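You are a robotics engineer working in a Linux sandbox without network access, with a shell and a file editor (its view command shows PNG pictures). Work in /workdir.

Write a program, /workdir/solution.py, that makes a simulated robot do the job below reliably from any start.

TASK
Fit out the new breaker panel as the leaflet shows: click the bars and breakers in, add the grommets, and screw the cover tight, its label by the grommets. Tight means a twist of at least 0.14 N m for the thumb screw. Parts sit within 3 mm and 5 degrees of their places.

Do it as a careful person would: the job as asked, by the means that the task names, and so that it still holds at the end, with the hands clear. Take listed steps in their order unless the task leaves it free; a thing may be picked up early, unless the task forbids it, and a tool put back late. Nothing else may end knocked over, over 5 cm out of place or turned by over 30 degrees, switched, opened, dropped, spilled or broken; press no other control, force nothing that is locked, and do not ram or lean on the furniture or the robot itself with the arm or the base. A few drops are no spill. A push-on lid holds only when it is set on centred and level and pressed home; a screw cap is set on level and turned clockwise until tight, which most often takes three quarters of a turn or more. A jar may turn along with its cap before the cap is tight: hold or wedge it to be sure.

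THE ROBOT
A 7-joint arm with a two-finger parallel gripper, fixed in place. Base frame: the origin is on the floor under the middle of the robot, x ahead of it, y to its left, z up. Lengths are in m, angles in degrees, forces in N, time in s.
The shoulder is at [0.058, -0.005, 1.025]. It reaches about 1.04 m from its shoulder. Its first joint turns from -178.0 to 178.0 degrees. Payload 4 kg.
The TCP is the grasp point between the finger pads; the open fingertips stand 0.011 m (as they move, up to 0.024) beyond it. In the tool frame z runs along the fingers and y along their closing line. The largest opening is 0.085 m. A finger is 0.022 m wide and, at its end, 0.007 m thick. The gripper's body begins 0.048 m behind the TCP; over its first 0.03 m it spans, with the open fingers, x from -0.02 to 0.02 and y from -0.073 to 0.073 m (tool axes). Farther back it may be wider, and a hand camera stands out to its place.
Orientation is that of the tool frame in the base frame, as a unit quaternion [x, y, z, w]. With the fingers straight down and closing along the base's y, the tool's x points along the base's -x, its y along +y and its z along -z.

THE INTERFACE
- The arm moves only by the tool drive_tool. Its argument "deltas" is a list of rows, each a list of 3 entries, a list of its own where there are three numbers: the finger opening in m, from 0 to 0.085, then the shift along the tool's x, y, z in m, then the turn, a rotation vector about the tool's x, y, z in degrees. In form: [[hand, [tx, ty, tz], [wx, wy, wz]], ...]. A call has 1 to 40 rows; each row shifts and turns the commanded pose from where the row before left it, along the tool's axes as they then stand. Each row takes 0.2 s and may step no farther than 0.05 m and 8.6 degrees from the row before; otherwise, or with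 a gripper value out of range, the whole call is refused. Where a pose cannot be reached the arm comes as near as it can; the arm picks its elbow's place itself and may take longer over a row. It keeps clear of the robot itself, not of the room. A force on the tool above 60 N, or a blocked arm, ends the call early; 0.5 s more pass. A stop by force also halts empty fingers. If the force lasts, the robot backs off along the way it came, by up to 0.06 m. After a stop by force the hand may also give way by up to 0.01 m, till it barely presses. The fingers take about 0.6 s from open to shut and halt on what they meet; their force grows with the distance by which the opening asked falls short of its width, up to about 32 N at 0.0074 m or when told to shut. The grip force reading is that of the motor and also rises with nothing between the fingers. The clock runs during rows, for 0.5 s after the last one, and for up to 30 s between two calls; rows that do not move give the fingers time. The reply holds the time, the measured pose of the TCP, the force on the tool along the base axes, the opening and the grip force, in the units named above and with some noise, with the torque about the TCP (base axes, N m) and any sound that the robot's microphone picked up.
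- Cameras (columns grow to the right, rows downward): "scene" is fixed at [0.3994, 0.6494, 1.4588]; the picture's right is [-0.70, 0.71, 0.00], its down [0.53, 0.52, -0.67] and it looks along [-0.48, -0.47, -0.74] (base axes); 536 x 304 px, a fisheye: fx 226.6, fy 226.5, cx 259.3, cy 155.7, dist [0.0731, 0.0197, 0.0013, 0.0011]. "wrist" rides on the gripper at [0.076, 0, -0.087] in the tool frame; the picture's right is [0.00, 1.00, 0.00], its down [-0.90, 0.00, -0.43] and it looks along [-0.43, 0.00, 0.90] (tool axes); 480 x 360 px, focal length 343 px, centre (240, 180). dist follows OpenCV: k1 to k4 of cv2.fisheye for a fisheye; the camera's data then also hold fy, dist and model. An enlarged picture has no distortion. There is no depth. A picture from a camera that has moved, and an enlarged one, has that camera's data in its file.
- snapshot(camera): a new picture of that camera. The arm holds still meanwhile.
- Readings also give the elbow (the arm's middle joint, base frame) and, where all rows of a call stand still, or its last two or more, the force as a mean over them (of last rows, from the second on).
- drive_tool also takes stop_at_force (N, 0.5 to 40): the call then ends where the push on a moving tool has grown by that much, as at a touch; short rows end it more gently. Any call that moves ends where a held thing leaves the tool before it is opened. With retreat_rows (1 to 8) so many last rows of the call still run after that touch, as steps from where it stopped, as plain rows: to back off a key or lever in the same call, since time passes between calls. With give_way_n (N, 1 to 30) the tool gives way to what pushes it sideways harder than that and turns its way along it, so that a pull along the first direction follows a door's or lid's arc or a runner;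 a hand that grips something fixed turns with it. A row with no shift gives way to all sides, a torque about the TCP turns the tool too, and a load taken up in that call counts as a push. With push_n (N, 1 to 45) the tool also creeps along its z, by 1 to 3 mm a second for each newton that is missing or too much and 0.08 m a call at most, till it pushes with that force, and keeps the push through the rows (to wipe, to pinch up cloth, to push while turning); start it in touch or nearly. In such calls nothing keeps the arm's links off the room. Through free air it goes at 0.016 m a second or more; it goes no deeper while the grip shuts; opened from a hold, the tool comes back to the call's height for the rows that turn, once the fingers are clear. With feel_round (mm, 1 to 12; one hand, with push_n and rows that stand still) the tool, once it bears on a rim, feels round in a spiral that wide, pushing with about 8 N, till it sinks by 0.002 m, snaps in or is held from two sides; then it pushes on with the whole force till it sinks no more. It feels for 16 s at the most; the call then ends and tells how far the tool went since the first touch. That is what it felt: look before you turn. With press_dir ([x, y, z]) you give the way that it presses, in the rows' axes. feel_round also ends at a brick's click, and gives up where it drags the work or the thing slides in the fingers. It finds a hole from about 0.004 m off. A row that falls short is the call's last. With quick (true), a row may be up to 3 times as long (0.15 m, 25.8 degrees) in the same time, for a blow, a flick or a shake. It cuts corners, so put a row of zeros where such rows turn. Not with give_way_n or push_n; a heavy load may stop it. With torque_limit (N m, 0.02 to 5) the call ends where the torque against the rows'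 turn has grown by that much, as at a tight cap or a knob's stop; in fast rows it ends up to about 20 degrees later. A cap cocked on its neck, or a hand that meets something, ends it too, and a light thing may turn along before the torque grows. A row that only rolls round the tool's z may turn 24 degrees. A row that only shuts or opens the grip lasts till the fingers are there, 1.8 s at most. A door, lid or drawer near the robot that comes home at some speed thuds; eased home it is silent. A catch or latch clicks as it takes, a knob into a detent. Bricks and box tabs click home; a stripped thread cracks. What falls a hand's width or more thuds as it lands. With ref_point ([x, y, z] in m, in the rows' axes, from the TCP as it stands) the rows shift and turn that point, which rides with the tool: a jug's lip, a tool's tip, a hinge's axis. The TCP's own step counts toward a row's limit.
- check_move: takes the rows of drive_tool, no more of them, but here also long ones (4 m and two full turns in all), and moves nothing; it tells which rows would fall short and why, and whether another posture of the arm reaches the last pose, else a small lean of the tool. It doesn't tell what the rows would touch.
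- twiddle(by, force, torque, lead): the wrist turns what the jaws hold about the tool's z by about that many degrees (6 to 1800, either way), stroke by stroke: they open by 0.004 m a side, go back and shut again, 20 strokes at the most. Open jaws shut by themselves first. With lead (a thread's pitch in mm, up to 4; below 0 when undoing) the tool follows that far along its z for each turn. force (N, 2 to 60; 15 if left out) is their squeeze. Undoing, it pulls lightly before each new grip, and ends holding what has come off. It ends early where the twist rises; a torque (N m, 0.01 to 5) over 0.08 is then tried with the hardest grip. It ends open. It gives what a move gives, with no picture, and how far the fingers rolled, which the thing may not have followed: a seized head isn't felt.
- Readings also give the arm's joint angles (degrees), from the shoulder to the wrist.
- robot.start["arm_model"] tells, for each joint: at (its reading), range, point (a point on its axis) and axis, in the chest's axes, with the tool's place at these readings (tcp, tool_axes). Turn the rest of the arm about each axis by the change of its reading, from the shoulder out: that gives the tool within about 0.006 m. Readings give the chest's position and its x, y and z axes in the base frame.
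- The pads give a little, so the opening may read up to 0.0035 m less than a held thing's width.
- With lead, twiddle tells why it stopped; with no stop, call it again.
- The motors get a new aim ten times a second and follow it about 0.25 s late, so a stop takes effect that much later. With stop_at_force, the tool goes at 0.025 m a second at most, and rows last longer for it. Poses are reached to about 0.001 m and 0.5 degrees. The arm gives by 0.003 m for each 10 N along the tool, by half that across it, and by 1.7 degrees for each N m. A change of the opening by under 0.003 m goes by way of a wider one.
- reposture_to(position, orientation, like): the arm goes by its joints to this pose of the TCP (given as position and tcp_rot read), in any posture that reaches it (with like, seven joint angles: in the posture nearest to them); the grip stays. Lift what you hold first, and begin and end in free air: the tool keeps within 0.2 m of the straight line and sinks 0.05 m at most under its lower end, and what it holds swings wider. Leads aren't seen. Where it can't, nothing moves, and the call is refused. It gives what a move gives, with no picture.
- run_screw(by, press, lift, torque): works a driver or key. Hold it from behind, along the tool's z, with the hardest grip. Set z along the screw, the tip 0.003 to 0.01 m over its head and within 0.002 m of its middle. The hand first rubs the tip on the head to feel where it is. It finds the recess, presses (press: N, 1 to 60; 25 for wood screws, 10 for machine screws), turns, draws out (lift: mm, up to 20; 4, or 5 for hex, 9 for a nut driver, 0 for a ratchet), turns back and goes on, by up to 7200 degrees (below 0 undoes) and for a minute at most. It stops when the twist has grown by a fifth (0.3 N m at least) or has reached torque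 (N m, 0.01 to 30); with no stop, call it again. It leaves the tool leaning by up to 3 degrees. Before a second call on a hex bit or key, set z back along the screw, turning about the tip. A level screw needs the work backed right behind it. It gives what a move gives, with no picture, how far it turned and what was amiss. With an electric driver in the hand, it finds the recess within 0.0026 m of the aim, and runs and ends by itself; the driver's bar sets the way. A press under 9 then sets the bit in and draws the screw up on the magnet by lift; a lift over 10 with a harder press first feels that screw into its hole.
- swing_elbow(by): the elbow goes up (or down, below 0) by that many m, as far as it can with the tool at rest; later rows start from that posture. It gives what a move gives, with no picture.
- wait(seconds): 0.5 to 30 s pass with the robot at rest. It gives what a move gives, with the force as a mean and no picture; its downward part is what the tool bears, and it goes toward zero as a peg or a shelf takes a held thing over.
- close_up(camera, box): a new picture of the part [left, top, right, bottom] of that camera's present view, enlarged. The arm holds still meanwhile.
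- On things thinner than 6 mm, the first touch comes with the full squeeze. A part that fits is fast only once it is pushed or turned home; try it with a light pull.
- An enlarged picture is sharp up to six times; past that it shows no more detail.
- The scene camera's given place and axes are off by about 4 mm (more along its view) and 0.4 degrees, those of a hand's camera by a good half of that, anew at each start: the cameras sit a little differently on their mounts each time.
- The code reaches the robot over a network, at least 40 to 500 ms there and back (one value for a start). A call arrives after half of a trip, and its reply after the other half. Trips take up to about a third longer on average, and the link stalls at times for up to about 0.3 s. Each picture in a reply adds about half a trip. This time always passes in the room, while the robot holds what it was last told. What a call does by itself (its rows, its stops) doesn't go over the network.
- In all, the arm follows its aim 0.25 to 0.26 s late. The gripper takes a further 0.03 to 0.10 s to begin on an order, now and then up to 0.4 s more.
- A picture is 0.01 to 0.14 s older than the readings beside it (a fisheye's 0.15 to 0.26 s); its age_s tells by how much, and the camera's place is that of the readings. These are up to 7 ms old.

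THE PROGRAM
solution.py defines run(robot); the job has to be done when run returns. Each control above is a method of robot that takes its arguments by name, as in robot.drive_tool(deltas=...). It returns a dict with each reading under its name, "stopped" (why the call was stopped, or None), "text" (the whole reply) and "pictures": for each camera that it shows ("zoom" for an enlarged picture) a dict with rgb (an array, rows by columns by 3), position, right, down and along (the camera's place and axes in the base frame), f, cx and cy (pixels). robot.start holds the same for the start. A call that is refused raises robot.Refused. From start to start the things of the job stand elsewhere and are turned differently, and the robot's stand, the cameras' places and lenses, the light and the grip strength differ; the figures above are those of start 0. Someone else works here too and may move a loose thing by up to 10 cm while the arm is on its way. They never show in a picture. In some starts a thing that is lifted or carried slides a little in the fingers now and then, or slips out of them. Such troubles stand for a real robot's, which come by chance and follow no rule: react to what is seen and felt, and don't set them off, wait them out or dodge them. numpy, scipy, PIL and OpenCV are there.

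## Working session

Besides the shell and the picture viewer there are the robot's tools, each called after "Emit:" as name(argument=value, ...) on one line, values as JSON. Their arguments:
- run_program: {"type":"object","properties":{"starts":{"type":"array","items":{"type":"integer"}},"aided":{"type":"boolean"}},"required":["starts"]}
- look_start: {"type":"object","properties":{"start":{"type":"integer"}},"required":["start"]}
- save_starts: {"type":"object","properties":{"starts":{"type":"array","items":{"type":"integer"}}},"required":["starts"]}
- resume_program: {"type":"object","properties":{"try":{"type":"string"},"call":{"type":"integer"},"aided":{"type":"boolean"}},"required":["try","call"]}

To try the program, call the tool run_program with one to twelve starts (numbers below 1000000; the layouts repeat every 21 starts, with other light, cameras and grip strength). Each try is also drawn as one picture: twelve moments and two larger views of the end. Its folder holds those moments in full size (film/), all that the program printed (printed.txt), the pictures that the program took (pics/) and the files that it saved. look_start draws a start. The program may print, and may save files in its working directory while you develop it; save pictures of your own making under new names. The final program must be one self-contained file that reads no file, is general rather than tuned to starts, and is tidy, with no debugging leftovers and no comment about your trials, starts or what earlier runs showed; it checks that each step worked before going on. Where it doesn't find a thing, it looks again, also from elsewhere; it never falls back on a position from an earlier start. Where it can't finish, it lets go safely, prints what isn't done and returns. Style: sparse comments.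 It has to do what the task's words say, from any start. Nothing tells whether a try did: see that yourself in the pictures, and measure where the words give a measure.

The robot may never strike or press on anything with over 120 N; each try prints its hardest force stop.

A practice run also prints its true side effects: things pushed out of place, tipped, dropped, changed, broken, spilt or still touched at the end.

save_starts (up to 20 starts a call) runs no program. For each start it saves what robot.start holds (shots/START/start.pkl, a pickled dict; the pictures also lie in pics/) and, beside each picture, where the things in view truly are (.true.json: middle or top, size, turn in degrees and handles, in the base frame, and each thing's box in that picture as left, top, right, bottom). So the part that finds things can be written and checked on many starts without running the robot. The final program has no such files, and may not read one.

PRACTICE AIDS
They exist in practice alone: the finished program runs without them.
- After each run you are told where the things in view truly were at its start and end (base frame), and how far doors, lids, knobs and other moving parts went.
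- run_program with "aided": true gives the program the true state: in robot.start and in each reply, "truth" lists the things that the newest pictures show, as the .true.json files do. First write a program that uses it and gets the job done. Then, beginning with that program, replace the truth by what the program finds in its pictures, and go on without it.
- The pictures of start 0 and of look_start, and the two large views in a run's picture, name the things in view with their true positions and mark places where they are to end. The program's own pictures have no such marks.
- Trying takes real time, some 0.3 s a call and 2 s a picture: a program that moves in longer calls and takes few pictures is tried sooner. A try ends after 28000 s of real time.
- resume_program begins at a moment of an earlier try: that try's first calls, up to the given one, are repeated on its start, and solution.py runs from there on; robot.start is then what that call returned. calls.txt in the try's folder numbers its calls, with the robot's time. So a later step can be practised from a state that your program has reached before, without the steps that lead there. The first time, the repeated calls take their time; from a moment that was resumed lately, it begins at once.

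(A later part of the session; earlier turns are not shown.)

```bash
cd /workdir; cat src/e_scene.py
```

```text
# ---------------------------------------------------------------- looking round

TABLE_HEIGHT = 0.74
STOCK = ((LEAFLET, 1), (COVER, 1), (STRIP, 1), (DOUBLE, 1), (RED_20, 3), (BLUE_15, 3), (YELLOW_GF, 2), (MAIN, 1),
         (GROUND_BAR, 1), (NEUTRAL_BAR, 1), (GROMMET, 3), (SCREW, 4), (REST, 2))
FIXTURES = (LEAFLET, STRIP, REST)
UNSEEN_PARTS = Solids.of([(-650, 650, -275, 400, 0, 90)])
UNSEEN_LEAFLET = Solids.of([(-330, 380, 105, 400, 0, 130), (-330, 380, 170, 400, 0, 270)])
RISES = np.r_[0:120:7, 135, 160, 190, 240, 300] * MM
TOUR = ((-380, 100, 420), (-380, -120, 420), (-100, -170, 360), (150, -170, 360), (430, -100, 450), (430, 50, 450))
WIDE_TOUR = tuple((x, y, 340) for y, xs in ((-170, range(-520, 521, 208)), (20, range(520, -521, -208)), (230, (-520, -320, 480)))
                  for x in xs)


class Failure(Exception):
    """The job cannot go on."""


class Mishap(Exception):
    """A step went wrong, and another try may mend it."""


class Thing:
    """pose is None while it is lost; last is where to look first."""

    def __init__(self, shape):
        self.shape, self.pose, self.last, self.views = shape, None, None, []
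        self.placed = self.fast = False

    @property
    def middle(self):
        return self.pose.of(self.shape.middle)

    def lose(self):
        if self.pose is not None and not self.fast:
            self.last, self.pose, self.placed, self.views = self.middle, None, False, []


class Sighting:
    """A pose fitted to pictures, and how well they bear it out."""

    def __init__(self, evidence, pose, slack, reaches):
        shape = evidence.shape
        self.pose, fits = align(shape, pose, evidence.views, slack, reaches)
        poses = Pose.stack([self.pose])
        colour, area, edge, length, busy = evidence.terms(poses)[:, 0]
        self.fit, self.colour, self.edge = fits.mean(), colour / (area + 1e-9), edge / (length + 1e-9)
        self.lead = min([(colour - rival.terms(poses)[0, 0]) / (area + 1e-9) for rival in evidence.rivals], default=1)
        self.mistaken = self.lead < -0.02
        self.merit = np.sum(fits - 0.4) / len(shape.edges) + 0.5 * colour / shape.skin[:, 6].sum()
        self.share = len(fits) / len(shape.edges)
        coloured = self.colour > (-0.3 if shape in FIXTURES and self.edge > 0.6 else 0.05)
        self.likely = self.fit > 0.45 and self.colour > 0 and self.share > 0.1 and not self.mistaken
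        self.sound = self.fit > 0.58 and self.edge > 0.28 and self.share > 0.2 and coloured and not self.mistaken


class Scout:
    """Knows where things are, and moves the hand among them."""

    def __init__(self, robot):
        self.arm, self.random = Arm(robot), np.random.default_rng(1)
        self.panel, self.table, self.surveyed = None, TABLE_HEIGHT, False
        self.things = [Thing(shape) for shape, count in STOCK for _ in range(count)]

    def known(self, *without):
        return [thing for thing in self.things if thing.pose is not None and thing not in without]

    def solids(self, *without):
        if self.panel is None:
            return Solids.of([(-2000, 2000, -2000, 2000, 0, self.table / MM + 150)])
        fixed = [PANEL.solids, BENCH] + [UNSEEN_PARTS] * (not self.surveyed) + [UNSEEN_LEAFLET] * (self.things[0].pose is None)
        return Solids.join([Solids.join(fixed).at(self.panel)] + [t.shape.solids.at(t.pose) for t in self.known(*without)])

    def scenery(self, *without):
        return Solids.join([PANEL.looks.at(self.panel), BENCH.at(self.panel)]
                           + [t.shape.looks.at(t.pose) for t in self.known(*without)])

    def on_panel(self, x, y, z=0):
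        return self.panel.of(np.array([x, y, z]) * MM)

    def from_edge(self, points):
        """How far points are inside the bench's outline."""
        top = BENCH[:1].at(self.panel)
        return (top.half[0] - np.abs((points - top.centre[0]) @ top.R[0]))[..., :2].min(-1)

    def passable(self, route, body, world, margin):
        """Whether the route is in reach and keeps the margin; straight over its ends, their own room will do."""
        strain = self.arm.strain(route)
        if strain.max() > max(1, strain[0] + 0.05):
            return False
        gap = gaps(body, route, world, margin + MM).min(1)
        sweep = np.linalg.norm(np.diff(route.of(body.centre)[..., :2], axis=0), axis=-1).min(1)
        gone = np.r_[0, np.cumsum(sweep + 0.0004 * angle_of(transposed(route.R[:-1]) @ route.R[1:]))]
        wanted = np.minimum(margin, np.minimum(gap[0] + 0.4 * gone, gap[-1] + 0.4 * (gone[-1] - gone)))
        return bool(np.all(gap >= wanted - 3e-4))

    def arch(self, stops, body, world, margin, spread):
        """A way along the stops, lifted no higher than it takes to clear the world."""
        arm = self.arm
        legs = [arm.route([b], a, 0.02, 8)[1:] for a, b in zip(stops, stops[1:])]
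        base, corners = Pose.join([Pose.stack(stops[:1])] + legs), np.cumsum([len(leg) for leg in legs])
        spans, z = arm.posture(base)[1], base.p[:, 2].copy()
        waiting, needs = np.arange(len(base)), np.full(len(base), -np.inf)
        for rise in RISES:
            clear = gaps(body, arm.drawn_in(base[waiting].raised(rise), spans[waiting]), world, margin + MM).min(1) > margin
            needs[waiting[clear]] = z[waiting[clear]] + rise if rise else -np.inf
            waiting = waiting[~clear]
            if not len(waiting):
                break
        else:
            return None
        z, bends = np.maximum(z, maximum_filter1d(needs, spread)), [0]
        while bends[-1] < len(z) - 1:
            slopes = (z[bends[-1] + 1:] - z[bends[-1]]) / np.arange(1, len(z) - bends[-1])
            bends.append(bends[-1] + 1 + np.nonzero(slopes > slopes.max() - 1e-6)[0][-1])
        index = np.union1d(bends, corners)
        lifted = arm.drawn_in(base[index].moved(np.outer(np.interp(index, bends, z[bends]) - base.p[index, 2], UP)), spans[index])
        return [lifted[i] for i in range(len(index)) if i or z[0] > base.p[0, 2]] + stops[-1:] * int(z[-1] > base.p[-1, 2])

    def way(self, end, body, world, margin=0.015, start=None, laden=False, over=()):
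        """The stops of a short and clear way, best over one of the given spots; or None."""
        arm, start = self.arm, start or self.arm.aim
        half, plans = arm.line(start, end, 2)[1], [[start, end], [start, start.backed(0.05), end.backed(0.05), end]]
        for radius, turns in itertools.product((0.66, 0.56, 0.46), ([half.R], [plumb(half.R)], [plumb(start.R), plumb(end.R)])):
            hub = np.r_[arm.shoulder[:2] + unit((half.p - arm.shoulder)[:2]) * radius, half.p[2]]
            plans.append([start] + [Pose(hub, R) for R in turns] + [end])

        def length(stops):
            poses = Pose.stack(stops)
            overboard = max(0.05 - self.from_edge(poses.p[1:]).min(), 0) if laden else 0
            return np.linalg.norm(np.diff(poses.p, axis=0), axis=1).sum() + 0.01 * len(stops) + 10 * overboard

        if self.passable(arm.route([end], start, 0.01, 4), body, world, margin):
            return [end]
        plans = [[start, Pose(np.r_[spot[:2], half.p[2]], half.R), end] for spot in over] + sorted(plans, key=length)
        for plan, spread in itertools.product(plans, (3, 11)):
            stops = self.arch(plan, body, world, margin + 0.004, spread)
            if stops and self.passable(arm.route(stops, start, 0.01, 4), body, world, margin):
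                return stops
        return None

    def travel(self, end, settle=2):
        """Takes the empty hand to a pose."""
        arm = self.arm
        for _ in range(3):
            stops = self.way(end, hand_shape(max(arm.opening, arm.width)), self.solids())
            if stops is None:
                return False
            if arm.move(*stops, settle=settle):
                return True
            log('travel stopped', arm.stopped)
            if arm.stopped != 'fell short':
                arm.move(arm.aim.backed(0.02).raised(0.01))
        return False

    def viewpoints(self, target, distance, leans, others=()):
        """Clear poses that look at the target, the handiest and most unlike the other views first."""
        arm = self.arm
        poses = Pose.stack([arm.viewpoint(target, distance, heading, lean, roll) for lean in leans
                            for heading in range(0, 360, 30) for roll in range(0, 360 if lean else 1, 45)])
        strain, world = arm.strain(poses), self.solids()
        room = gaps(hand_shape(arm.opening), poses, world, 0.04).min(1)
        keep = (strain < 0.7) & (room > 0.016)
        poses, cost = poses[keep], (strain + 20 * (0.04 - room))[keep]
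        eyes = (poses * arm.lens).p
        cost += np.linalg.norm(poses.p - arm.aim.p, axis=1) + angle_of(poses.R @ arm.aim.R.T) / 150
        cost += np.abs(arm.posture(poses)[0][:, 6] - arm.joints[6]) / 400
        for view in others:
            cost += 1.5 * np.maximum(1 - between(eyes - target, view.pose.p - target) / 45, 0)
        cost += [3 * (world.distances(np.linspace(target + UP * 0.012, eye, 12)[2:]).min() < 0.002) for eye in eyes]
        return [poses[i] for i in np.argsort(cost)]

    def look_at(self, target, distance, leans=(15, 30), others=(), size=None):
        for extra in (0, 0.07, 0.15):
            for pose in self.viewpoints(target, distance + extra, leans + (40, 50) * (extra > 0), others)[:4]:
                if self.travel(pose):
                    return self.arm.picture(target if size else None, size)
        return self.arm.picture()

    def unfold(self):
        """Brings the arm into the elbow-up posture that the plans assume."""
        arm = self.arm
        heading = np.degrees(np.arctan2(*(arm.pose.p - arm.shoulder)[1::-1]))
        pose = self.overview(np.clip(heading, -35, 15))
        if abs(arm.joints[2]) > 8 and abs(arm.joints[0] - heading) > 90 or not arm.move(pose):
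            arm.reposture(pose)
        if abs(arm.joints[2]) > 8:
            arm.reposture(pose)

    def overview(self, heading):
        return self.arm.viewpoint(np.r_[about(2, heading)[:2, 0] * 0.66, self.table], 0.52, heading, 12)

    def fit_panel(self, views):
        for view in views:
            view.expect(Solids.of([(-3000, 3000, -3000, 3000, 0, self.table / MM, WOOD)]))
        found = Evidence(PANEL, views, self.random).search(
            lambda n: about(2, self.random.uniform(0, 360, n)), Floor(self.table), lambda p: p[:, 0] > 0.1, 5000)
        slack = (0.01, 0.01, 0.003, 0.005, 0.005, 0.1)
        fits = [align(PANEL, pose, views, slack, (8, 5, 3, 2, 1.5, 1)) for pose in found[:3]]
        if not fits:
            return None, 0
        best = max(fits, key=lambda fit: fit[1].mean())[0]
        fits += [align(PANEL, best * Pose([x * PITCH * MM, 0, 0]), views, slack, (4, 3, 2, 1)) for x in (-1, -0.5, 0.5, 1)]
        return max(((pose, fit.mean()) for pose, fit in fits), key=lambda fit: fit[1])

    def find_panel(self):
        arm = self.arm
        self.unfold()
        here = np.degrees(np.arctan2(*arm.pose.p[1::-1]))
        for heading in sorted((-35, 15), key=lambda h: abs(h - here)) + [-10, -60, 40, -85, 65]:
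            self.travel(self.overview(heading))
            view = arm.picture()
            pose, fit = self.fit_panel([view])
            log('panel fit', fit)
            if fit > 0.6 and view.shows(pose.of(PANEL.corners)).mean() > 0.7:
                self.panel, arm.tone = pose, view.tone
                views = self.calibrate(view)
                if views:
                    return views
                self.panel, self.table, arm.mount, arm.bias = None, TABLE_HEIGHT, Pose(), EYE
        raise Failure("the panel's box was not found")

    def calibrate(self, first):
        """Measures the box and the camera's seat on the hand together, from unlike views."""
        arm, views = self.arm, [first]
        for _ in range(5):
            poses = self.viewpoints(self.on_panel(0, 0, 40), 0.31, (10, 25, 38), views)
            unlike = [min(angle_of(pose.R @ view.tool.R.T) for view in views) for pose in poses]
            for i in sorted(range(len(poses)), key=lambda i: i / len(poses) - min(unlike[i], 80) / 60)[:6]:
                if self.travel(poses[i], settle=3):
                    views.append(arm.picture())
                    break
        slack = (0.01, 0.01, 0.003, 0.002, 0.002, 0.1)
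        for reaches in ((10, 7, 5, 4, 3, 3), (3, 2, 1.5, 1, 0.7, 0.5, 0.5)):
            pose, fit = align(PANEL, self.panel, views, slack, reaches, calibrate=True)
            self.panel = Pose(pose.p, about(2, pose.yaw))
        self.table, arm.tone = self.panel.p[2] - 0.0004, np.median([view.tone for view in views], 0)
        log('calibrated', fit.mean(), self.panel.p, self.panel.yaw, arm.mount.p * 1000, turn_vector(arm.mount.R), turn_vector(arm.bias))
        arm.aim = arm.pose
        return views if fit.mean() > 0.72 else None

    def evidence(self, shape, views, *without):
        world, loose = self.scenery(*without), {thing.shape for thing in self.things if not thing.fast}
        rivals = [other for kind in KINDS if shape in kind for other in kind if other is not shape and other in loose]
        return Evidence(shape, [view.expect(world, self.panel) for view in views], self.random, rivals)

    def slack(self, shape, pose):
        if shape in (COVER, LEAFLET) or abs(pose.of(shape.corners)[:, 2].min() - self.table) > 1e-4:
            return FREE
        return (0.01, 0.01, 0.003) + FLAT[3:] if shape is SCREW and pose.R[2, 2] > 0.99 else FLAT

    def sight(self, evidence, pose, twins=()):
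        """The best fit of the shape near the pose, or near one of its twins."""
        shape, slack = evidence.shape, self.slack(evidence.shape, pose)
        found = [Sighting(evidence, pose, slack, (12, 8, 5, 4) * (shape in (COVER, LEAFLET)) + (3, 2, 1.5, 1, 0.7))]
        for twin in [found[0].pose * twin for twin in twins]:
            if slack is not FREE:
                twin = shape.resting(*twin.of(shape.middle)[:2], self.table, twin.R)
            found.append(Sighting(evidence, twin, slack, (2, 1.5, 1, 0.7)))
        return max(found, key=lambda sighting: sighting.merit)

    def take_stock(self, views):
        """Looks in the pictures for all that is not found yet, standing as it is set out; gives the doubtful spots."""
        doubts = []
        for shape, _ in STOCK:
            wanted = [thing for thing in self.things if thing.shape is shape and thing.pose is None]
            if not wanted:
                continue
            evidence, spread = self.evidence(shape, views), 6 if shape in FIXTURES else 180
            poses = evidence.search(lambda n: about(2, self.panel.yaw + self.random.uniform(-spread, spread, n)) @ shape.rests[0],
                                    Floor(self.table + 0.012 * (shape is COVER)), lambda p: self.from_edge(p) > -0.03,
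                                    1500 * len(wanted) + 1000, 3 * len(wanted) + 2)
            found = [self.sight(evidence, pose, [twin for twin in shape.twins if twin.R[2, 2] > 0.9]) for pose in poses]
            for seen in sorted(found, key=lambda seen: -seen.merit):
                log(' stock', shape.name, self.panel.inverse().of(seen.pose.p) / MM, seen.fit, seen.colour, seen.edge, seen.merit, seen.share, self.intrusion(shape, seen.pose) / MM, len(wanted) and seen.sound and seen.merit > 0.2 and self.intrusion(shape, seen.pose) < 0.004)
                if wanted and seen.merit > 0.1 and self.intrusion(shape, seen.pose) < 0.004:
                    if seen.sound and seen.merit > 0.2:
                        wanted.pop(0).pose = seen.pose
                    elif seen.fit > 0.45 and seen.colour > 0.1 and not seen.mistaken and shape not in FIXTURES:
                        doubts.append((shape, seen.pose.of(shape.middle)))
        return doubts

    def intrusion(self, shape, pose, *without):
        """How deep the shape would stand in the box or in a known thing; screws stand in the strip and in the corners."""
        others = [PANEL.solids.at(self.panel)] + [thing.shape.solids.at(thing.pose) for thing in self.known(*without)]
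        return -gaps(shape.solids[:1] if shape is SCREW else shape.solids, Pose.stack([pose]), Solids.join(others)).min()

    def lost(self):
        return [thing for thing in self.things if thing.pose is None and thing.shape not in FIXTURES]

    def clear_up(self, doubts):
        for shape, spot in doubts[:5]:
            if any(thing.shape is shape for thing in self.lost()):
                self.take_stock(self.look_twice(spot, 0.2 + shape.radius))

    def survey(self):
        views = self.find_panel()
        views += [self.look_at(self.on_panel(x, y), distance * MM) for x, y, distance in TOUR]
        views.append(self.look_at(self.on_panel(0, 200, 150), 0.42, (40, 50)))
        self.clear_up(self.take_stock(views))
        for first in range(0, len(WIDE_TOUR), 3):
            if self.lost():
                more = [self.look_at(self.on_panel(x, y), distance * MM, (10, 20))
                        for x, y, distance in WIDE_TOUR[first:first + 3]]
                self.clear_up(self.take_stock(views[:6] + more))
        self.surveyed = True

    def any_turns(self, shape, flat):
        """A source of random turns; many are square to the box, as things in it often lie."""
        def turns(n):
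            random = self.random
            yaws = self.panel.yaw + 90 * random.integers(4, size=n) + random.normal(size=n) * random.choice((6, 60, 60), n)
            R = about(2, yaws) @ shape.rests[random.integers(len(shape.rests), size=n)]
            return R if flat else turn(random.normal(size=(n, 3)) * random.choice((8, 30, 60), (n, 1)) * [1, 1, 0]) @ R
        return turns

    def polish(self, evidence, seen):
        """Jolts a sighting or turns it over and fits it anew, to get out of a nearly right pose."""
        shape, random = evidence.shape, self.random
        for flip in ([shape.turned(Pose(), R) for R in [EYE] + HALF_TURNS[2:]] + shape.twins) * 5:
            jolted = shape.turned(seen.pose * flip, turn(random.normal(size=3) * 8)).moved(random.normal(size=3) * 0.003)
            seen = max(seen, Sighting(evidence, jolted, FREE, (6, 4, 3, 2, 1.5, 1, 0.7)), key=lambda seen: seen.merit)
        return self.sight(evidence, shape.levelled(seen.pose, self.table) or seen.pose)

    def hunt(self, thing, views, centre, radius):
        """Sightings of a thing that may lie in any way, on the bench or on other things; the best first."""
        shape, evidence = thing.shape, self.evidence(thing.shape, views, thing)

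        def within(points):
            return np.linalg.norm((points - centre)[:, :2], axis=1) < radius

        def best_of(found):
            found = [seen for seen in found if not seen.mistaken and self.intrusion(shape, seen.pose, thing) < 0.012]
            return sorted(found, key=lambda seen: -seen.merit)

        def sightings(poses):
            return [self.sight(evidence, shape.levelled(pose, self.table) or pose, shape.twins) for pose in poses]

        heaps = Floor(self.table, self.solids(thing), centre)
        found = sightings(evidence.search(self.any_turns(shape, True), Floor(self.table), within, 12000, 8)[:3])
        for key in [shape.key] + [shape.solids.colour[0]] * 2:
            found += sightings(evidence.search(self.any_turns(shape, False), heaps, within, 30000, 10, True, key)[:5])
            found = best_of(found)
            found = best_of([self.polish(evidence, seen) for seen in found[:1]] + found)
            if found and found[0].sound and found[0].fit > 0.7:
                break
        log(*[f'\n    hunt {shape.name} {fmt(self.panel.inverse().of(seen.pose.of(shape.middle)) / MM)} {fmt(seen.pose.R[2])} {fmt(np.array([seen.fit, seen.colour, seen.edge, seen.merit, seen.share]) * 100)} {fmt(self.intrusion(shape, seen.pose, thing) / MM)}' for seen in found[:4]])
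        return found

    def look_twice(self, target, distance, others=()):
        first = self.look_at(target, distance, (15, 25), others)
        return [first, self.look_at(target, distance, (15, 25), [*others, first])]

    def follow_fixture(self, thing, views):
        """Fits a fixture anew where it may have been pushed."""
        evidence, was = self.evidence(thing.shape, views, thing), thing.pose
        best = Sighting(evidence, was, FLAT, (3, 2, 1.5, 1))
        log(' fixture', thing.shape.name, best.share, best.fit, best.colour, best.edge, best.merit)
        if best.share > 0.2 and not best.sound:
            floor = Floor(was.of(thing.shape.corners)[:, 2].min())
            for pose in evidence.search(lambda n: about(2, self.random.uniform(-20, 20, n)) @ was.R, floor,
                                        lambda p: np.linalg.norm(p - was.p, axis=1) < thing.shape.radius + 0.15, 6000):
                seen = Sighting(evidence, pose, FLAT, (12, 8, 5, 4, 3, 2, 1.5, 1))
                log('   new', (seen.pose.p - was.p) @ self.panel.R / MM, seen.share, seen.fit, seen.colour, seen.edge, seen.merit, seen.sound)
                if seen.sound and seen.merit > best.merit + 0.03 and np.linalg.norm(seen.pose.p - was.p) < 0.12:
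                    thing.pose, best = seen.pose, seen

    def review(self, views, centre, radius, *without):
        """Gives up the places of parts near the centre that the pictures no longer bear out."""
        for thing in self.known(*without):
            if thing.shape in FIXTURES:
                if len(views) > 1 and thing.shape.solids.at(thing.pose).distances(centre[None]).min() < radius / 2:
                    self.follow_fixture(thing, views)
            elif not thing.fast and np.linalg.norm(thing.middle - centre) < radius \
                    and any(view.shows(thing.middle, 25) for view in views):
                seen = Sighting(self.evidence(thing.shape, views, thing), thing.pose, FLAT, (3, 2, 1.5, 1))
                log(' review', thing.shape.name, len(views), seen.share, seen.fit, seen.colour, seen.edge, (seen.pose.p - thing.pose.p) / MM)
                if seen.share > 0.2 * len(views) and (seen.fit < 0.42 and seen.edge < 0.2 or seen.lead < -0.2):
                    thing.lose()

    def pin_down(self, thing, rough):
        """Looks at a rough sighting from ever more sides, till the pictures bear it out or belie it."""
        shape, views = thing.shape, []
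        for _ in range(3):
            thing.pose = rough.pose
            views += self.look_twice(thing.middle, 0.17 + shape.radius, views)
            found = self.hunt(thing, views, thing.middle, 0.05 + shape.radius)
            found.append(self.sight(self.evidence(shape, views, thing), rough.pose, shape.twins))
            rough = max(found, key=lambda seen: seen.merit)
            keep(self, 'found' if rough.sound else 'rough', views[-1], shape, rough.pose)
            if rough.sound and rough.merit > 0.05 * len(views):
                thing.pose, thing.views = rough.pose, views
                return True
            if not rough.likely:
                break
        thing.pose = None
        return False

    def seek(self, thing):
        """Finds a lost thing: first round where it was, then all over the bench."""
        self.arm.grip(0.085)
        spots, seen = [np.r_[thing.last[:2], self.table + 0.03]] * 3 if thing.last is not None else [], []
        for i, spot in enumerate(spots + [self.on_panel(x, y, 30) for x, y, _ in WIDE_TOUR]):
            views = self.look_twice(spot, 0.3 + thing.shape.radius, seen if i < len(spots) else ())
            seen = seen * (i < len(spots)) + views
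            self.review(views, spot, 0.25)
            for rough in [rough for rough in self.hunt(thing, seen, spot, 0.2) if rough.likely][:1]:
                if self.pin_down(thing, rough):
                    return
        raise Failure(f'a {thing.shape.name} is nowhere to be found')

    def measure(self, thing):
        """Measures a thing from two sides."""
        views = self.look_twice(thing.middle, 0.2 + thing.shape.radius)
        seen = self.sight(self.evidence(thing.shape, views, thing), thing.pose)
        log(' measure', thing.shape.name, seen.fit, seen.colour, seen.edge, (seen.pose.p - thing.pose.p) @ self.panel.R / MM, turn_vector(seen.pose.R @ thing.pose.R.T) @ self.panel.R)
        keep(self, 'measure', views[-1], thing.shape, seen.pose)
        if not seen.sound:
            thing.lose()
            raise Mishap(f'the {thing.shape.name} is not where it was')
        thing.pose, thing.views = seen.pose, views
```

```bash
cd /workdir; cat src/f_grips.py
```

```text
# ---------------------------------------------------------------- grips

ROOM = 0.003


class Grips:
    """The ways to hold a shape: poses of the tool in the shape's frame, with their widths and costs.
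    A pinch is a closing axis, the block between the pads, the pads' offsets, the area that suffices and a penalty."""

    def __init__(self, shape, pinches, step=15):
        parts = [self.sample(shape, step, *pinch) for pinch in pinches]
        self.poses = Pose.join([part[0] for part in parts])
        self.width, self.cost, self.central = [np.concatenate([part[i] for part in parts]) for i in (1, 2, 3)]
        self.lever = np.linalg.norm((self.poses.backed(-fingertip(self.width)[:, None]).p - shape.middle)[:, :2], axis=1)

    @staticmethod
    def sample(shape, step, axis, block, offsets, enough, penalty):
        low, high = np.sort(np.reshape(block, (3, 2))).T * MM
        width, centre = (high - low)[axis], (low + high) / 2
        ticks = [[a + 1e-4] if i == axis else np.arange(a + MM / 2, b, MM) for i, (a, b) in enumerate(zip(low, high))]
        face = np.array(list(itertools.product(*ticks)))
        face = face[shape.solids.distances(face).min(1) < 0.0004] - centre
        z = -EYE[2 if axis < 2 else 0]
        depths, lines, poses, costs = np.arange(38, 1.9, -0.5) * MM, [], [], []
        for angle, side, offset in itertools.product(np.arange(0, 360, step), (1, -1), np.array(offsets) * MM):
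            R = about(axis, angle) @ np.c_[np.cross(side * EYE[axis], z), side * EYE[axis], z]
            x, _, along = (face @ R).T
            under = np.abs(x - offset) < 0.011
            if under.any() and (shape.rests[:, 2] @ shape.same @ R[:, 2]).min() < -0.3:
                tips = along[under].min() + depths
                covered = along[under] < tips[:, None]
                area = covered.sum(1)
                spots = covered @ face[under] / np.maximum(area, 1)[:, None]
                aside = np.abs(spots @ R[:, 0]) / 0.04
                keep = (area > 0.3 * enough) & (area < 1.6 * enough) & (aside < 1.5) & (tips < along[under].max() + 0.006)
                poses.append(Pose(centre + np.outer(tips - fingertip(width), R[:, 2]) + offset * R[:, 0],
                                  np.tile(R, (len(tips), 1, 1)))[keep])
                costs.append(penalty + (2.5 * np.maximum(1 - area / enough, 0) ** 2 + aside)[keep])
                lines += [(len(poses), offset == 0)] * keep.sum()
        poses, costs, (lines, central) = Pose.join(poses), np.concatenate(costs), np.array(lines).T
        keep = gaps(hand_shape(width + 0.002), poses, shape.solids, 0.002).min(1) > 0.0004
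        keep &= gaps(hand_shape(width + 0.002)[4:], poses, shape.solids, 0.003).min(1) > 0.002
        keep = np.concatenate([np.nonzero(keep & (lines == line))[0][::4] for line in np.unique(lines)])
        return poses[keep], np.full(len(keep), width), costs[keep], central[keep] > 0


@functools.cache
def grips_of(shape):
    if shape is COVER:
        return Grips(shape, [(1, HANDLE, (-16, -8, 0, 8, 16), 380, 0)], 7.5)
    if shape is SCREW:
        return Grips(shape, [(1, (-2, 2, -9.5, 9.5, 18.5, 28), (-5, 0, 5), 37, 0)])
    if shape is GROMMET:
        block = (-15, 15, -6.5, 6.5, 0, 24)
        return Grips(shape, [(1, block, (-5, 0, 5), 300, 0), (0, block, (0,), 110, 0.3), (2, block, (0,), 170, 0.3)])
    if shape in (GROUND_BAR, NEUTRAL_BAR):
        return Grips(shape, [(axis, (-70, 70, -6, 6, 0, 14), (-54, -36, -20, -8, 0, 8, 20, 36, 54), 220, 0) for axis in (1, 2)], 7.5)
    w = shape.solids.half[0, 0] / MM
    return Grips(shape, [(1, (-w, w, -22, 22, 49.5, 60), (-8, -6, -4, 0, 4, 6, 8), 150, 0),
                         (1, (-w, w, -38, 38, 0, 49.5), (-12, -6, 0, 6, 12), 300, 0.6),
                         (0, (-w, w, -38, 38, 0, 60), (-28, -14, 0, 14, 28), 400, 0.2),
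                         (2, (-w, w, -3, 22, 0, 60), (-4, 0, 4), 250, 1)])


@functools.cache
def cover_edges():
    """Pinches that can drag the cover but not bear it: the handle's ends, and the plate between window and rim."""
    ends = [(0, block, (-8, 0, 8), 45, 1) for block in mirrored(115, 160, -20, 20, 0, 3, y=(1,))]
    sides = [(1, block, (0,), 45, 1) for x in (0, 85, -85) for block in mirrored(x - 20, x + 20, 23, 95, 0, 3, x=(1,))]
    return Grips(COVER, [(0, HANDLE, (-4, 0, 4), 120, 0)] + ends + sides, 7.5)


def unlike_grips(found):
    """The cheapest few grips that differ from each other; a grip is a cost, a tool pose, a width and a slop."""
    chosen = []
    for grip in sorted((grip for grip in found if np.isfinite(grip[0])), key=lambda grip: grip[0]):
        if len(chosen) < 5 and all(angle_of(grip[1].R @ other[1].R.T) > 25 or grip[2] != other[2] for other in chosen):
            chosen.append(grip)
    return chosen


class Move:
    """One pick and put: the tool's pose in the thing's frame, and where the thing goes.
    The fingers come down with slop on each side. With a push, the thing is not lifted: the tool shifts by that and yaws."""

    def __init__(self, hold, width, target, final=False, slop=ROOM, push=None, yaw=0):
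        self.hold, self.width, self.target, self.final = hold, width, target, final
        self.slop, self.rough, self.push, self.yaw = slop, slop != ROOM, push, yaw

    def slid(self, tool):
        return Pose(tool.p + self.push, about(2, self.yaw) @ tool.R)


class Planner(Scout):
    STAGE_COST, GOOD_GRIP = 3, 4

    def __init__(self, robot):
        super().__init__(robot)
        self.misses = []

    def room(self, tools, width, world, opened=ROOM):
        """The least gap of the hand, shut and open at the poses and open on its way there."""
        wide, least = hand_shape(min(width + 2 * opened, 0.085)), np.full(len(tools), 0.008)
        for body, back in ((hand_shape(width + 0.001)[:4], 0), (wide, 0), (wide, 0.022), (wide, 0.045)):
            live = np.nonzero(least > 0.0008)[0]
            gap = gaps(body, tools[live].backed(back), world, 0.011)
            gap[:, 4:] -= 0.003
            least[live] = np.minimum(least[live], gap.min(1))
        return least

    def awkwardness(self, tools, widths, world, lift, opened=ROOM):
        """The cost of having the hand at each pose; infinite where it can't be. Poses that have failed cost more."""
        strain = np.maximum(self.arm.strain(tools), self.arm.strain(tools.raised(lift)))
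        room = np.zeros(len(tools))
        for width in np.unique(widths):
            live = (strain < 0.97) & (widths == width)
            room[live] = self.room(tools[live], width, world, opened)
        costs = 1.5 * strain ** 2 + 2 * (1 + tools.R[:, 2, 2]) + (np.maximum(0.005 - room, 0) / 0.0035) ** 2
        for miss in self.misses:
            alike = np.abs(np.sum(tools.R * miss.R, 1)).min(1) > 0.93
            costs += 1.5 * alike * (np.linalg.norm(tools.p - miss.p, axis=1) < 0.015)
        return np.where(room > 0.0008, costs, np.inf)

    def options(self, shape, poses, world, lean=70, lift=0.05, among=True):
        """The cost of every grip at each pose and symmetry."""
        grips = grips_of(shape)
        frames = poses.R[:, None] @ shape.same
        down, askew = [frames[..., 2, :] @ grips.poses.R[..., i].T for i in (2, 1)]
        n, i, g = index = np.nonzero((-down > np.cos(np.radians(lean))) & (np.abs(askew) < 0.8) & among)
        tools = shape.turned(poses[n], shape.same[i]) * grips.poses[g]
        costs = np.full(down.shape, np.inf)
        costs[index] = grips.cost[g] + 4 * askew[index] ** 2 + self.awkwardness(tools, grips.width[g], world, lift)
        return costs

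    def free_spots(self, thing, world):
        """Handy places of the bench: two with room for the thing all round, and a tighter one."""
        spots = np.array([self.on_panel(x, y, 12) for x in range(-600, 601, 25) for y in range(-200, 351, 25)])
        lying = world[world.corners()[..., 2].max(1) > self.table + 0.002]
        room = np.minimum(lying.distances(spots).min(1), self.from_edge(spots) - 0.03)
        cost = 2 * np.linalg.norm(spots - thing.middle, axis=1)
        cost += 6 * np.maximum(np.abs(np.linalg.norm((spots - self.arm.shoulder)[:, :2], axis=1) - 0.53) - 0.04, 0)
        for need, weight in (thing.shape.radius, 25), (thing.shape.radius, 25), (0.02, 10):
            best = spots[np.argmin(cost + weight * np.maximum(0.07 + need - room, 0) + 100 * (room < need + 0.01))]
            cost += 10 * (np.linalg.norm(spots - best, axis=1) < 0.12)
            yield best

    def stages(self, thing, world):
        """Poses in which the thing could be set down for a new grip."""
        shape, turns = thing.shape, np.zeros((0, 3, 3))
        for rest, yaw in itertools.product(shape.rests[shape is SCREW:], range(0, 360, 30)):
            if not (shape.apart(turns, about(2, yaw) @ rest) < 10).any():
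                turns = np.concatenate([turns, [about(2, yaw) @ rest]])
        poses = Pose.stack([shape.resting(*spot[:2], self.table, R) for spot in self.free_spots(thing, world) for R in turns])
        return poses[gaps(shape.solids, poses.raised(0.005 + 0.008 * (shape is COVER)), world).min(1) > 0.004]

    def load(self, shape, hold, width):
        return Solids.join([hand_shape(width + 0.001), shape.solids.at(hold.inverse())])

    def choose(self, thing, here, targets, costs, hover, world):
        """The cheapest move for which there is a way; only the first target is the final one."""
        shape, grips, arm = thing.shape, grips_of(thing.shape), self.arm
        total = here.min(0) + costs.min(1) + np.linalg.norm(targets.p - thing.pose.p, axis=1)[:, None]
        best = np.argsort(total, axis=None)[:400]
        n, g = np.unravel_index(best[np.isfinite(total.ravel()[best])], total.shape)
        holds = shape.turned(Pose(), shape.same) * grips.poses[g[:, None]]
        picks, puts = thing.pose * holds, targets[n[:, None]] * holds
        rolls = np.abs(arm.posture(picks)[0][:, :, None, 6] - arm.posture(puts)[0][:, None, :, 6])
        total = here.T[g][:, :, None] + costs[n, :, g][:, None] + rolls / 200
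        total += np.linalg.norm(targets.p[n] - thing.pose.p, axis=1)[:, None, None]
        for _ in range(8):
            if not np.isfinite(total).any():
                break
            k, i, j = np.unravel_index(total.argmin(), total.shape)
            move = Move(holds[k, i], grips.width[g[k]], puts[k, j] * holds[k, i].inverse(), n[k] == 0)
            end = puts[k, j].moved(hover if move.final else UP * 0.012)
            if self.way(end, self.load(shape, move.hold, move.width), world, 0.008, picks[k, i], laden=True):
                log('move', shape.name, 'final' if move.final else self.panel.inverse().of(move.target.p) / MM, 'cost', total.min(), 'w', move.width, 'hold', move.hold.p / MM, move.hold.R[:, 2], 'lean', between(picks[k, i].R[:, 2], -UP), between(puts[k, j].R[:, 2], -UP))
                return move
            log('  no way', total.min(), move.width, move.hold.p / MM, arm.posture(picks[k, i])[0], arm.posture(end)[0], arm.strain(picks[k, i]), arm.strain(end))
            alike = (angle_of(picks.R @ picks.R[k, i].T) < 20)[:, :, None] & (angle_of(puts.R @ puts.R[k, j].T) < 20)[:, None]
            total[alike & (n == n[k])[:, None, None]] = np.inf
        return None

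    def plan(self, thing, seat, limit):
        """The next move toward the seat: straight there, or to a place where a better grip can be had.
        None if the thing, as it lies, has no grip that costs less than the limit."""
        shape, world = thing.shape, self.solids(thing)
        here, hover = self.options(shape, Pose.stack([thing.pose]), world)[0], self.panel.R @ seat.hover
        if not here.min() < limit:
            return None
        for tilt in seat.tilts:
            goal = self.panel * Pose(seat.spot, about(0, tilt))
            there = self.options(shape, Pose.stack([goal]), world, 47, 0.085 if seat.aside else 0.045,
                                 grips_of(shape).lever < (0.027 if seat.clicks else np.inf))
            if there.min() < self.GOOD_GRIP:
                break
        if (here.min(0) + there[0].min(0)).min() < there.min() + 1.5 * self.STAGE_COST:
            move = self.choose(thing, here, Pose.stack([goal]), there, hover, world)
            if move:
                return move
        stages = self.stages(thing, world)
        if not len(stages):
            return None
        among = grips_of(shape).central & (grips_of(shape).cost < 1.2)
        for ends in here, there[0]:
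            among[np.argsort(ends.min(0))[:120]] = True
        picks = puts = self.options(shape, stages, world, 62, 0.03, among)
        if shape in (COVER, SCREW):
            stages = stages.raised(0.007)
            puts = self.options(shape, stages, world, 62, 0.03, among)
        holding = there[0].min(0)
        for _ in range(3):
            onward = (picks.min(1) + holding).min(1) + self.STAGE_COST
            holding = np.minimum(holding, (puts.min(1) + onward[:, None]).min(0))
        return self.choose(thing, here, Pose.join([Pose.stack([goal]), stages]),
                           np.concatenate([there, puts + onward[:, None, None]]), hover, world)

    def rough_grips(self, thing, world, count=3000):
        """Pinches that come at the thing askew: good grips are jolted at random, and the least flawed are jolted anew."""
        shape, grips, random, found = thing.shape, grips_of(thing.shape), self.random, []
        own, frames = shape.solids.at(thing.pose), thing.pose.R[2] @ shape.same
        seeds = np.argwhere((frames @ grips.poses.R[..., 2].T < -0.5) & (np.abs(frames @ grips.poses.R[..., 1].T) < 0.7))
        for width, slop in itertools.product(np.unique(grips.width[seeds[:, 1]]), (0.004, 0.009)):
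            wide, tips = hand_shape(min(width + 2 * slop, 0.085)), Pose(UP * (fingertip(width) - 0.003))
            i, g = random.choice(seeds[grips.width[seeds[:, 1]] == width], count).T
            tools = first = shape.turned(thing.pose, shape.same[i]) * grips.poses[g]
            best = np.arange(count)
            for size in (1, 0.5, 0.3, 0.2, 0.1):
                k, jolts = random.choice(best, count), size * random.normal(size=(count, 6)) * (random.random((count, 6)) < 0.55)
                tools = tools[k] * tips * Pose(jolts[:, :3] * [0.008, 0.002, 0.004], turn(jolts[:, 3:] * 22)) * tips.inverse()
                first, g = first[k], g[k]
                bite = -gaps(hand_shape(width - 0.008)[:4], tools, own, 0.01).reshape(-1, 2, 2).min(1).max(1)
                flaws = np.maximum([0.003 - bite, 0.0015 - gaps(wide, tools, world, 0.002).min(1),
                                    0.0015 - gaps(wide, Pose.join([tools, tools.backed(0.01)]), own, 0.002).reshape(2, count, -1).min((0, 2)),
                                    0.01 * (self.arm.strain(tools) - 0.9)], 0)
                costs = grips.cost[g] + angle_of(transposed(first.R) @ tools.R) / 20 + 50 * slop + flaws.sum(0) / MM
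                best = np.argsort(flaws.sum(0) / MM + 0.1 * costs + 0.3 * random.random(count))[:count // 12]
            k = np.nonzero((bite > 0.0015) & (flaws[1:3].max(0) < 0.0005))[0]
            costs = costs[k] + self.awkwardness(tools[k], np.full(len(k), width), world, 0.05, slop)
            found += [(costs[j], tools[k[j]], width, slop) for j in np.argsort(costs)[:200]]
        return unlike_grips(found)

    def edge_grips(self, thing, world):
        grips = cover_edges()
        tools = thing.pose * grips.poses
        costs = grips.cost + self.awkwardness(tools, grips.width, world, 0.01, 0.004)
        return unlike_grips((costs[i], tools[i], grips.width[i], 0.004) for i in np.argsort(costs)[:300])

    def havens(self, thing, world):
        """Poses just over free places, in which the thing faces the arm as it does now."""
        for spot in self.free_spots(thing, world):
            pan = turn(swing(*[(p - self.arm.shoulder) * [1, 1, 0] for p in (thing.middle, spot)]))
            pose = thing.shape.resting(*spot[:2], self.table + 0.01, pan @ thing.pose.R)
            if gaps(thing.shape.solids, Pose.stack([pose]), world).min() > 0.008:
                yield pose

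    def plan_snatch(self, thing):
        """A move by a rough grip that lifts a small thing out of a corner."""
        world = self.solids(thing)
        for (_, tool, width, slop), target in itertools.product(self.rough_grips(thing, world), self.havens(thing, world)):
            hold = thing.pose.inverse() * tool
            if self.way(target.raised(0.012) * hold, self.load(thing.shape, hold, width), world, 0.008, tool, laden=True):
                log('snatch', thing.shape.name, self.panel.inverse().of(target.p) / MM, width, slop, (self.panel.inverse() * tool).R[:, 2], (self.panel.inverse() * tool).R[:, 1])
                return Move(hold, width, target, slop=slop)
        return None

    def touches(self, thing, world, count=80000):
        """Unlike ways to set the shut fingers beside the thing: cost, tool, and the point and normal of the side."""
        shape, random, hand, own = thing.shape, self.random, hand_shape(0), thing.shape.solids.at(thing.pose)
        solid = shape.solids.distances(shape.skin[:, :3]).min(1) < 1e-4
        sides = random.choice(shape.skin[solid & (np.abs(shape.skin[:, 3:6] @ thing.pose.R[2]) < 0.7)], count)
        points, normals = thing.pose.of(sides[:, :3]), unit(sides[:, 3:6] @ thing.pose.R.T * [1, 1, 0])
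        R = turn(random.normal(size=(count, 3)) * [25, 25, 0]) @ about(2, 45 * random.integers(8, size=count)) @ self.panel.R @ DOWN
        tips = hand[:2].hull() @ transposed(R)
        heights = points[:, 2] - random.uniform(0, 0.01, count)
        tools = Pose(np.c_[(points + 0.022 * normals - tips.mean(1))[:, :2], heights - tips[..., 2].min(1)], R)
        k = np.nonzero((heights > self.table + 0.002) & (self.arm.strain(tools) < 0.97))[0]
        tools.p[k] -= normals[k] * (gaps(hand[:4], tools[k], own).min(1, keepdims=True) - 0.0025)
        k = k[gaps(hand[:6], tools[k], world, 0.002).min(1) > MM]
        k = k[np.minimum(gaps(hand, tools[k], own, 0.003), gaps(hand, tools[k].backed(0.012), own, 0.003)).min(1) > 0.002]
        bite = -gaps(hand[:4], tools[k].moved(-normals[k] * 0.012), own, MM).min(1)
        costs = self.awkwardness(tools[k], np.zeros(len(k)), world, 0.03, 0) + (np.maximum(0.006 - bite, 0) / 0.002) ** 2
        costs += (heights[k] - own.corners()[..., 2].min()) / 0.02
        chosen = []
        for i in np.argsort(costs)[:np.sum(costs < 8)]:
            near = np.linalg.norm(points[k[chosen]] - points[k[i]], axis=1) < 0.25 * shape.radius
            if not (near & (normals[k[chosen]] @ normals[k[i]] > 0.8)).any():
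                chosen.append(i)
        return zip(costs[chosen], tools[k[chosen]], points[k[chosen]], normals[k[chosen]])

    def slides(self, thing, world):
        """Drags by a grip and pushes with shut fingers: cost, move, and the poses that the thing goes through."""
        shape, steps, back = thing.shape, np.linspace(0, 1, 7), thing.pose.inverse()

        def path(pivot, push, yaw):
            return Pose(pivot + np.outer(steps, push), about(2, steps * yaw)) * Pose(-pivot) * thing.pose

        grips, lengths, yaws = self.rough_grips(thing, world), (0.03, 0.06), (0,)
        if shape is COVER:
            grips, lengths, yaws = self.edge_grips(thing, world), (0.03, 0.07, 0.12), (0, 20, -20, 40, -40)
        for (cost, tool, width, slop), heading, yaw in itertools.product(grips, range(0, 360, 45), yaws):
            for push in np.outer(lengths, about(2, heading + self.panel.yaw)[:, 0]):
                way = path(tool.p, push, yaw)
                yield 0.3 * cost + abs(yaw) / 100, Move(back * tool, width, way[-1], slop=slop, push=push, yaw=yaw), way
        inertia = 0.8 * np.sum((thing.pose.of(shape.skin[:, :3]) - thing.middle)[:, :2] ** 2, 1).mean()
        for cost, tool, point, normal in self.touches(thing, world):
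            for push in np.outer((0.022, 0.038, 0.058, 0.083), -normal):
                lever = point - thing.middle
                yaw = np.degrees(np.cross(lever, push)[2] / (inertia + lever[:2] @ lever[:2]))
                way = path(point, push, yaw)
                if abs(yaw) < 40:
                    yield 1 + 0.5 * cost + abs(yaw) / 50, Move(back * tool, 0, way[-1], slop=0, push=push), way

    def remoteness(self, shape, poses):
        """How far the arm has to stretch for the handiest grip at each pose."""
        grips = grips_of(shape)
        tools = poses[:, None] * grips.poses[grips.central]
        return (self.arm.posture(tools)[1] + (tools.R[..., 2, 2] > -0.45)).min(1)

    def plan_slide(self, thing, limit):
        """A slide that takes the thing to where it has a grip within the limit; with no limit, nearer to the arm will do."""
        shape, world, box = thing.shape, self.solids(thing), PANEL.solids.at(self.panel)
        others = Solids.join([other.shape.solids.at(other.pose) for other in self.known(thing)])
        moves, costs = [], []
        for cost, move, way in self.slides(thing, world):
            far, tool = np.linalg.norm(move.push), thing.pose * move.hold
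            if self.arm.strain(move.slid(tool)) > 1 or self.from_edge(move.target.of(shape.middle)) < 0.04 + shape.radius / 4:
                continue
            jam, sweep = [max(-gaps(shape.solids, way.raised(0.003), solids, MM).min(), 0) for solids in (box, others)]
            hand = hand_shape(min(move.width + 2 * move.slop, 0.085))
            if jam < 0.002 + 0.3 * far * (move.width == 0) \
                    and self.passable(self.arm.route([move.slid(tool)], tool, 0.005, 3), hand, world, 0.0008):
                moves.append(move)
                costs.append(cost + 8 * far + 100 * jam + 400 * sweep)
        if not moves:
            return None
        targets = Pose.stack([move.target for move in moves])
        onward = self.options(shape, targets, world, among=grips_of(shape).cost < 1.2).min((1, 2))
        gain = self.remoteness(shape, Pose.stack([thing.pose])) - self.remoteness(shape, targets)
        onward = np.minimum(onward, np.where(gain > 0.01, 14 - 50 * np.minimum(gain, 0.15), np.inf))
        best = np.argmin(costs + np.where(onward < limit, onward, np.inf))
        log('slide', shape.name, len(moves), moves[best].width, moves[best].slop, np.sort(costs + onward)[:5], onward[best], 'from', self.panel.inverse().of((thing.pose * moves[best].hold).backed(-0.024).p) / MM, moves[best].push @ self.panel.R / MM, (self.panel.inverse() * thing.pose * moves[best].hold).R[:, 2], 'to', self.panel.inverse().of(targets[best].of(shape.middle)) / MM, (targets[best] * thing.pose.inverse()).yaw)
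        return moves[best] if onward[best] < limit else None

    def next_move(self, loose, seat):
        """One of the loose things and its next move: by a good grip, by a slide toward one, or as best it can be had."""
        for limit in (self.GOOD_GRIP, np.inf):
            for thing in loose:
                move = self.plan(thing, seat, limit)
                if move:
                    return thing, move
            for thing in loose:
                snatch = limit > self.GOOD_GRIP and thing.shape is not COVER
                move = snatch and self.plan_snatch(thing) or self.plan_slide(thing, limit)
                if move:
                    return thing, move
        raise Failure(f'there is no grip for the {seat.shape.name}')
```

```bash
cd /workdir; cat dev/lg.sh; cat dev/t65.py; cat dev/t75.py; cat dev/hook.py dev/x8.py; ls runs | tail -15; ls runs/025_start203 | head -20
```

```text
#!/bin/bash
grep -v " stock\|CHECKP\| carry True\|panel fit\|File \|\^\^\|~~" /workdir/runs/$1/log.txt | sed 's/stopped in row [0-9]*: //; s/; the comm.*//; s/the force on the tool.*/F/; s/ cost / c/; s/0.000115/0/g; s/ breaker//; s/-0\.000/0/g; s/0\.000/0/g; s/\(\.[0-9]\)00/\1/g' | cut -c1-170
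exec(open('/workdir/dev/fw.py').read())
r=sys.argv[1]; pf=picfiles('/workdir/runs/'+r); ims=[]
for c in eval(sys.argv[2]):
    c=min(pf,key=lambda k:abs(k-c)); im=cv2.resize(loadpic(pf[c])['rgb'],(600,450),interpolation=cv2.INTER_CUBIC); cv2.putText(im,str(c),(3,24),0,.9,(0,255,0)); ims.append(im)
save(tile(ims,3))
exec(open('/workdir/dev/fw.py').read())
ims=[]
for n,calls in eval(sys.argv[1]):
    ks=keeps(f'/workdir/runs/{sys.argv[2]}_start{n}')
    for c in calls:
        d=min(ks,key=lambda d:abs(d['call']-c)); s=job_from(d); v=view_of(d,s); sh=SHAPES[d['shape']]; P=Pose(*d['pose'])
        h=int(sys.argv[3]) if len(sys.argv)>3 else 60; k=int(np.ceil(190/h))
        u=v.project(P.of(sh.middle))[0]; im=draw(v,[(sh,P,(0,255,0))],k); x,y=(np.clip(u,h,[480-h,360-h])*k).astype(int)
        im=cv2.resize(im[y-h*k:y+h*k,x-h*k:x+h*k],(380,380)); cv2.putText(im,f"{n} {d['call']} {d['kind']}",(3,16),0,.6,(255,0,255)); ims.append(im)
save(tile(ims,5))


import time, pickle, os, traceback
np.set_printoptions(suppress=True, linewidth=250, precision=2)
LOG=open('log.txt','w'); CLOCK=[0,0.0]; T0=time.process_time()
def fmt(a):
    if isinstance(a,(float,np.floating)): return '%.3g'%a
    if isinstance(a,np.ndarray): return '['+' '.join('%.*f'%(1 if np.abs(a).max()>1.01 else 3,x) for x in a.ravel())+']'
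    if isinstance(a,list): return '['+' '.join(map(fmt,a))+']'
    return str(a)
def log(*a): LOG.write('%d %.0f/%.0f '%(CLOCK[0],CLOCK[1],time.process_time()-T0)+' '.join(map(fmt,a))+'\n'); LOG.flush()
def state(s): return dict(panel=(s.panel.p,s.panel.R),table=s.table,mount=(s.arm.mount.p,s.arm.mount.R),tone=s.arm.tone,gain=s.arm.gain,bias=s.arm.bias,lens=(s.arm.lens.p,s.arm.lens.R),width=s.arm.width,opening=s.arm.opening,
    arm=(s.arm.shoulder,s.arm.upper,s.arm.fore,s.arm.wrist),tool=(s.arm.reading.p,s.arm.reading.R),things=[(t.shape.name,None if t.pose is None else (t.pose.p,t.pose.R),t.placed) for t in s.things],call=CLOCK[0])
def keep(s,kind,view,shape,pose):
    with open('keep.pkl','ab') as f: pickle.dump(dict(state(s),kind=kind,shape=shape.name,pose=(pose.p,pose.R)),f)
def checkpoint(s,name):
    s.arm.hold_still(1); pickle.dump(state(s),open(f'state_{name}.pkl','wb')); log('CHECKPOINT',name)
def restore(s,path):
    d=pickle.load(open(path,'rb')); a=s.arm
    s.panel,s.table,a.mount,a.tone,a.opening,s.surveyed=Pose(*d['panel']),d['table'],Pose(*d['mount']),d['tone'],d['opening'],True
    for t,(n,p,placed) in zip(sorted(s.things,key=lambda t:t.shape.name),sorted(d['things'],key=lambda t:t[0])): t.pose,t.placed=p and Pose(*p),placed
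    CLOCK[0]=d['call']; a.bias=d.get('bias',EYE); a.aim=a.pose
def note(*a):
    with open('notes.pkl','ab') as f: pickle.dump((CLOCK[0],)+a,f)
class Spy:
    def __init__(s,robot,first=None):
        s.robot,s.start,s.Refused=robot,robot.start,robot.Refused
        if first: s.start={**pickle.load(open(first,'rb')),**{k:v for k,v in robot.start.items() if k!='pictures'}}
        else: pickle.dump(dict(robot.start),open('start.pkl','wb'))
    def __getattr__(s,name):
        def call(**k):
            CLOCK[0]+=1; r=getattr(s.robot,name)(**k); CLOCK[1]=r.get('t',CLOCK[1]); s.last=r; return r
        return call
real_run=run
def run(robot):
    try: real_run(Spy(robot))
    except Exception: log(traceback.format_exc()); print(traceback.format_exc())
019_start119
019_start122
019_start124
025_start200
025_start201
025_start202
025_start203
025_start204
025_start205
025_start206
025_start207
025_start208
025_start209
025_start210
025_start211
calls.txt
film
film.png
keep.pkl
log.txt
pics
printed.txt
solution.py
start.pkl
```

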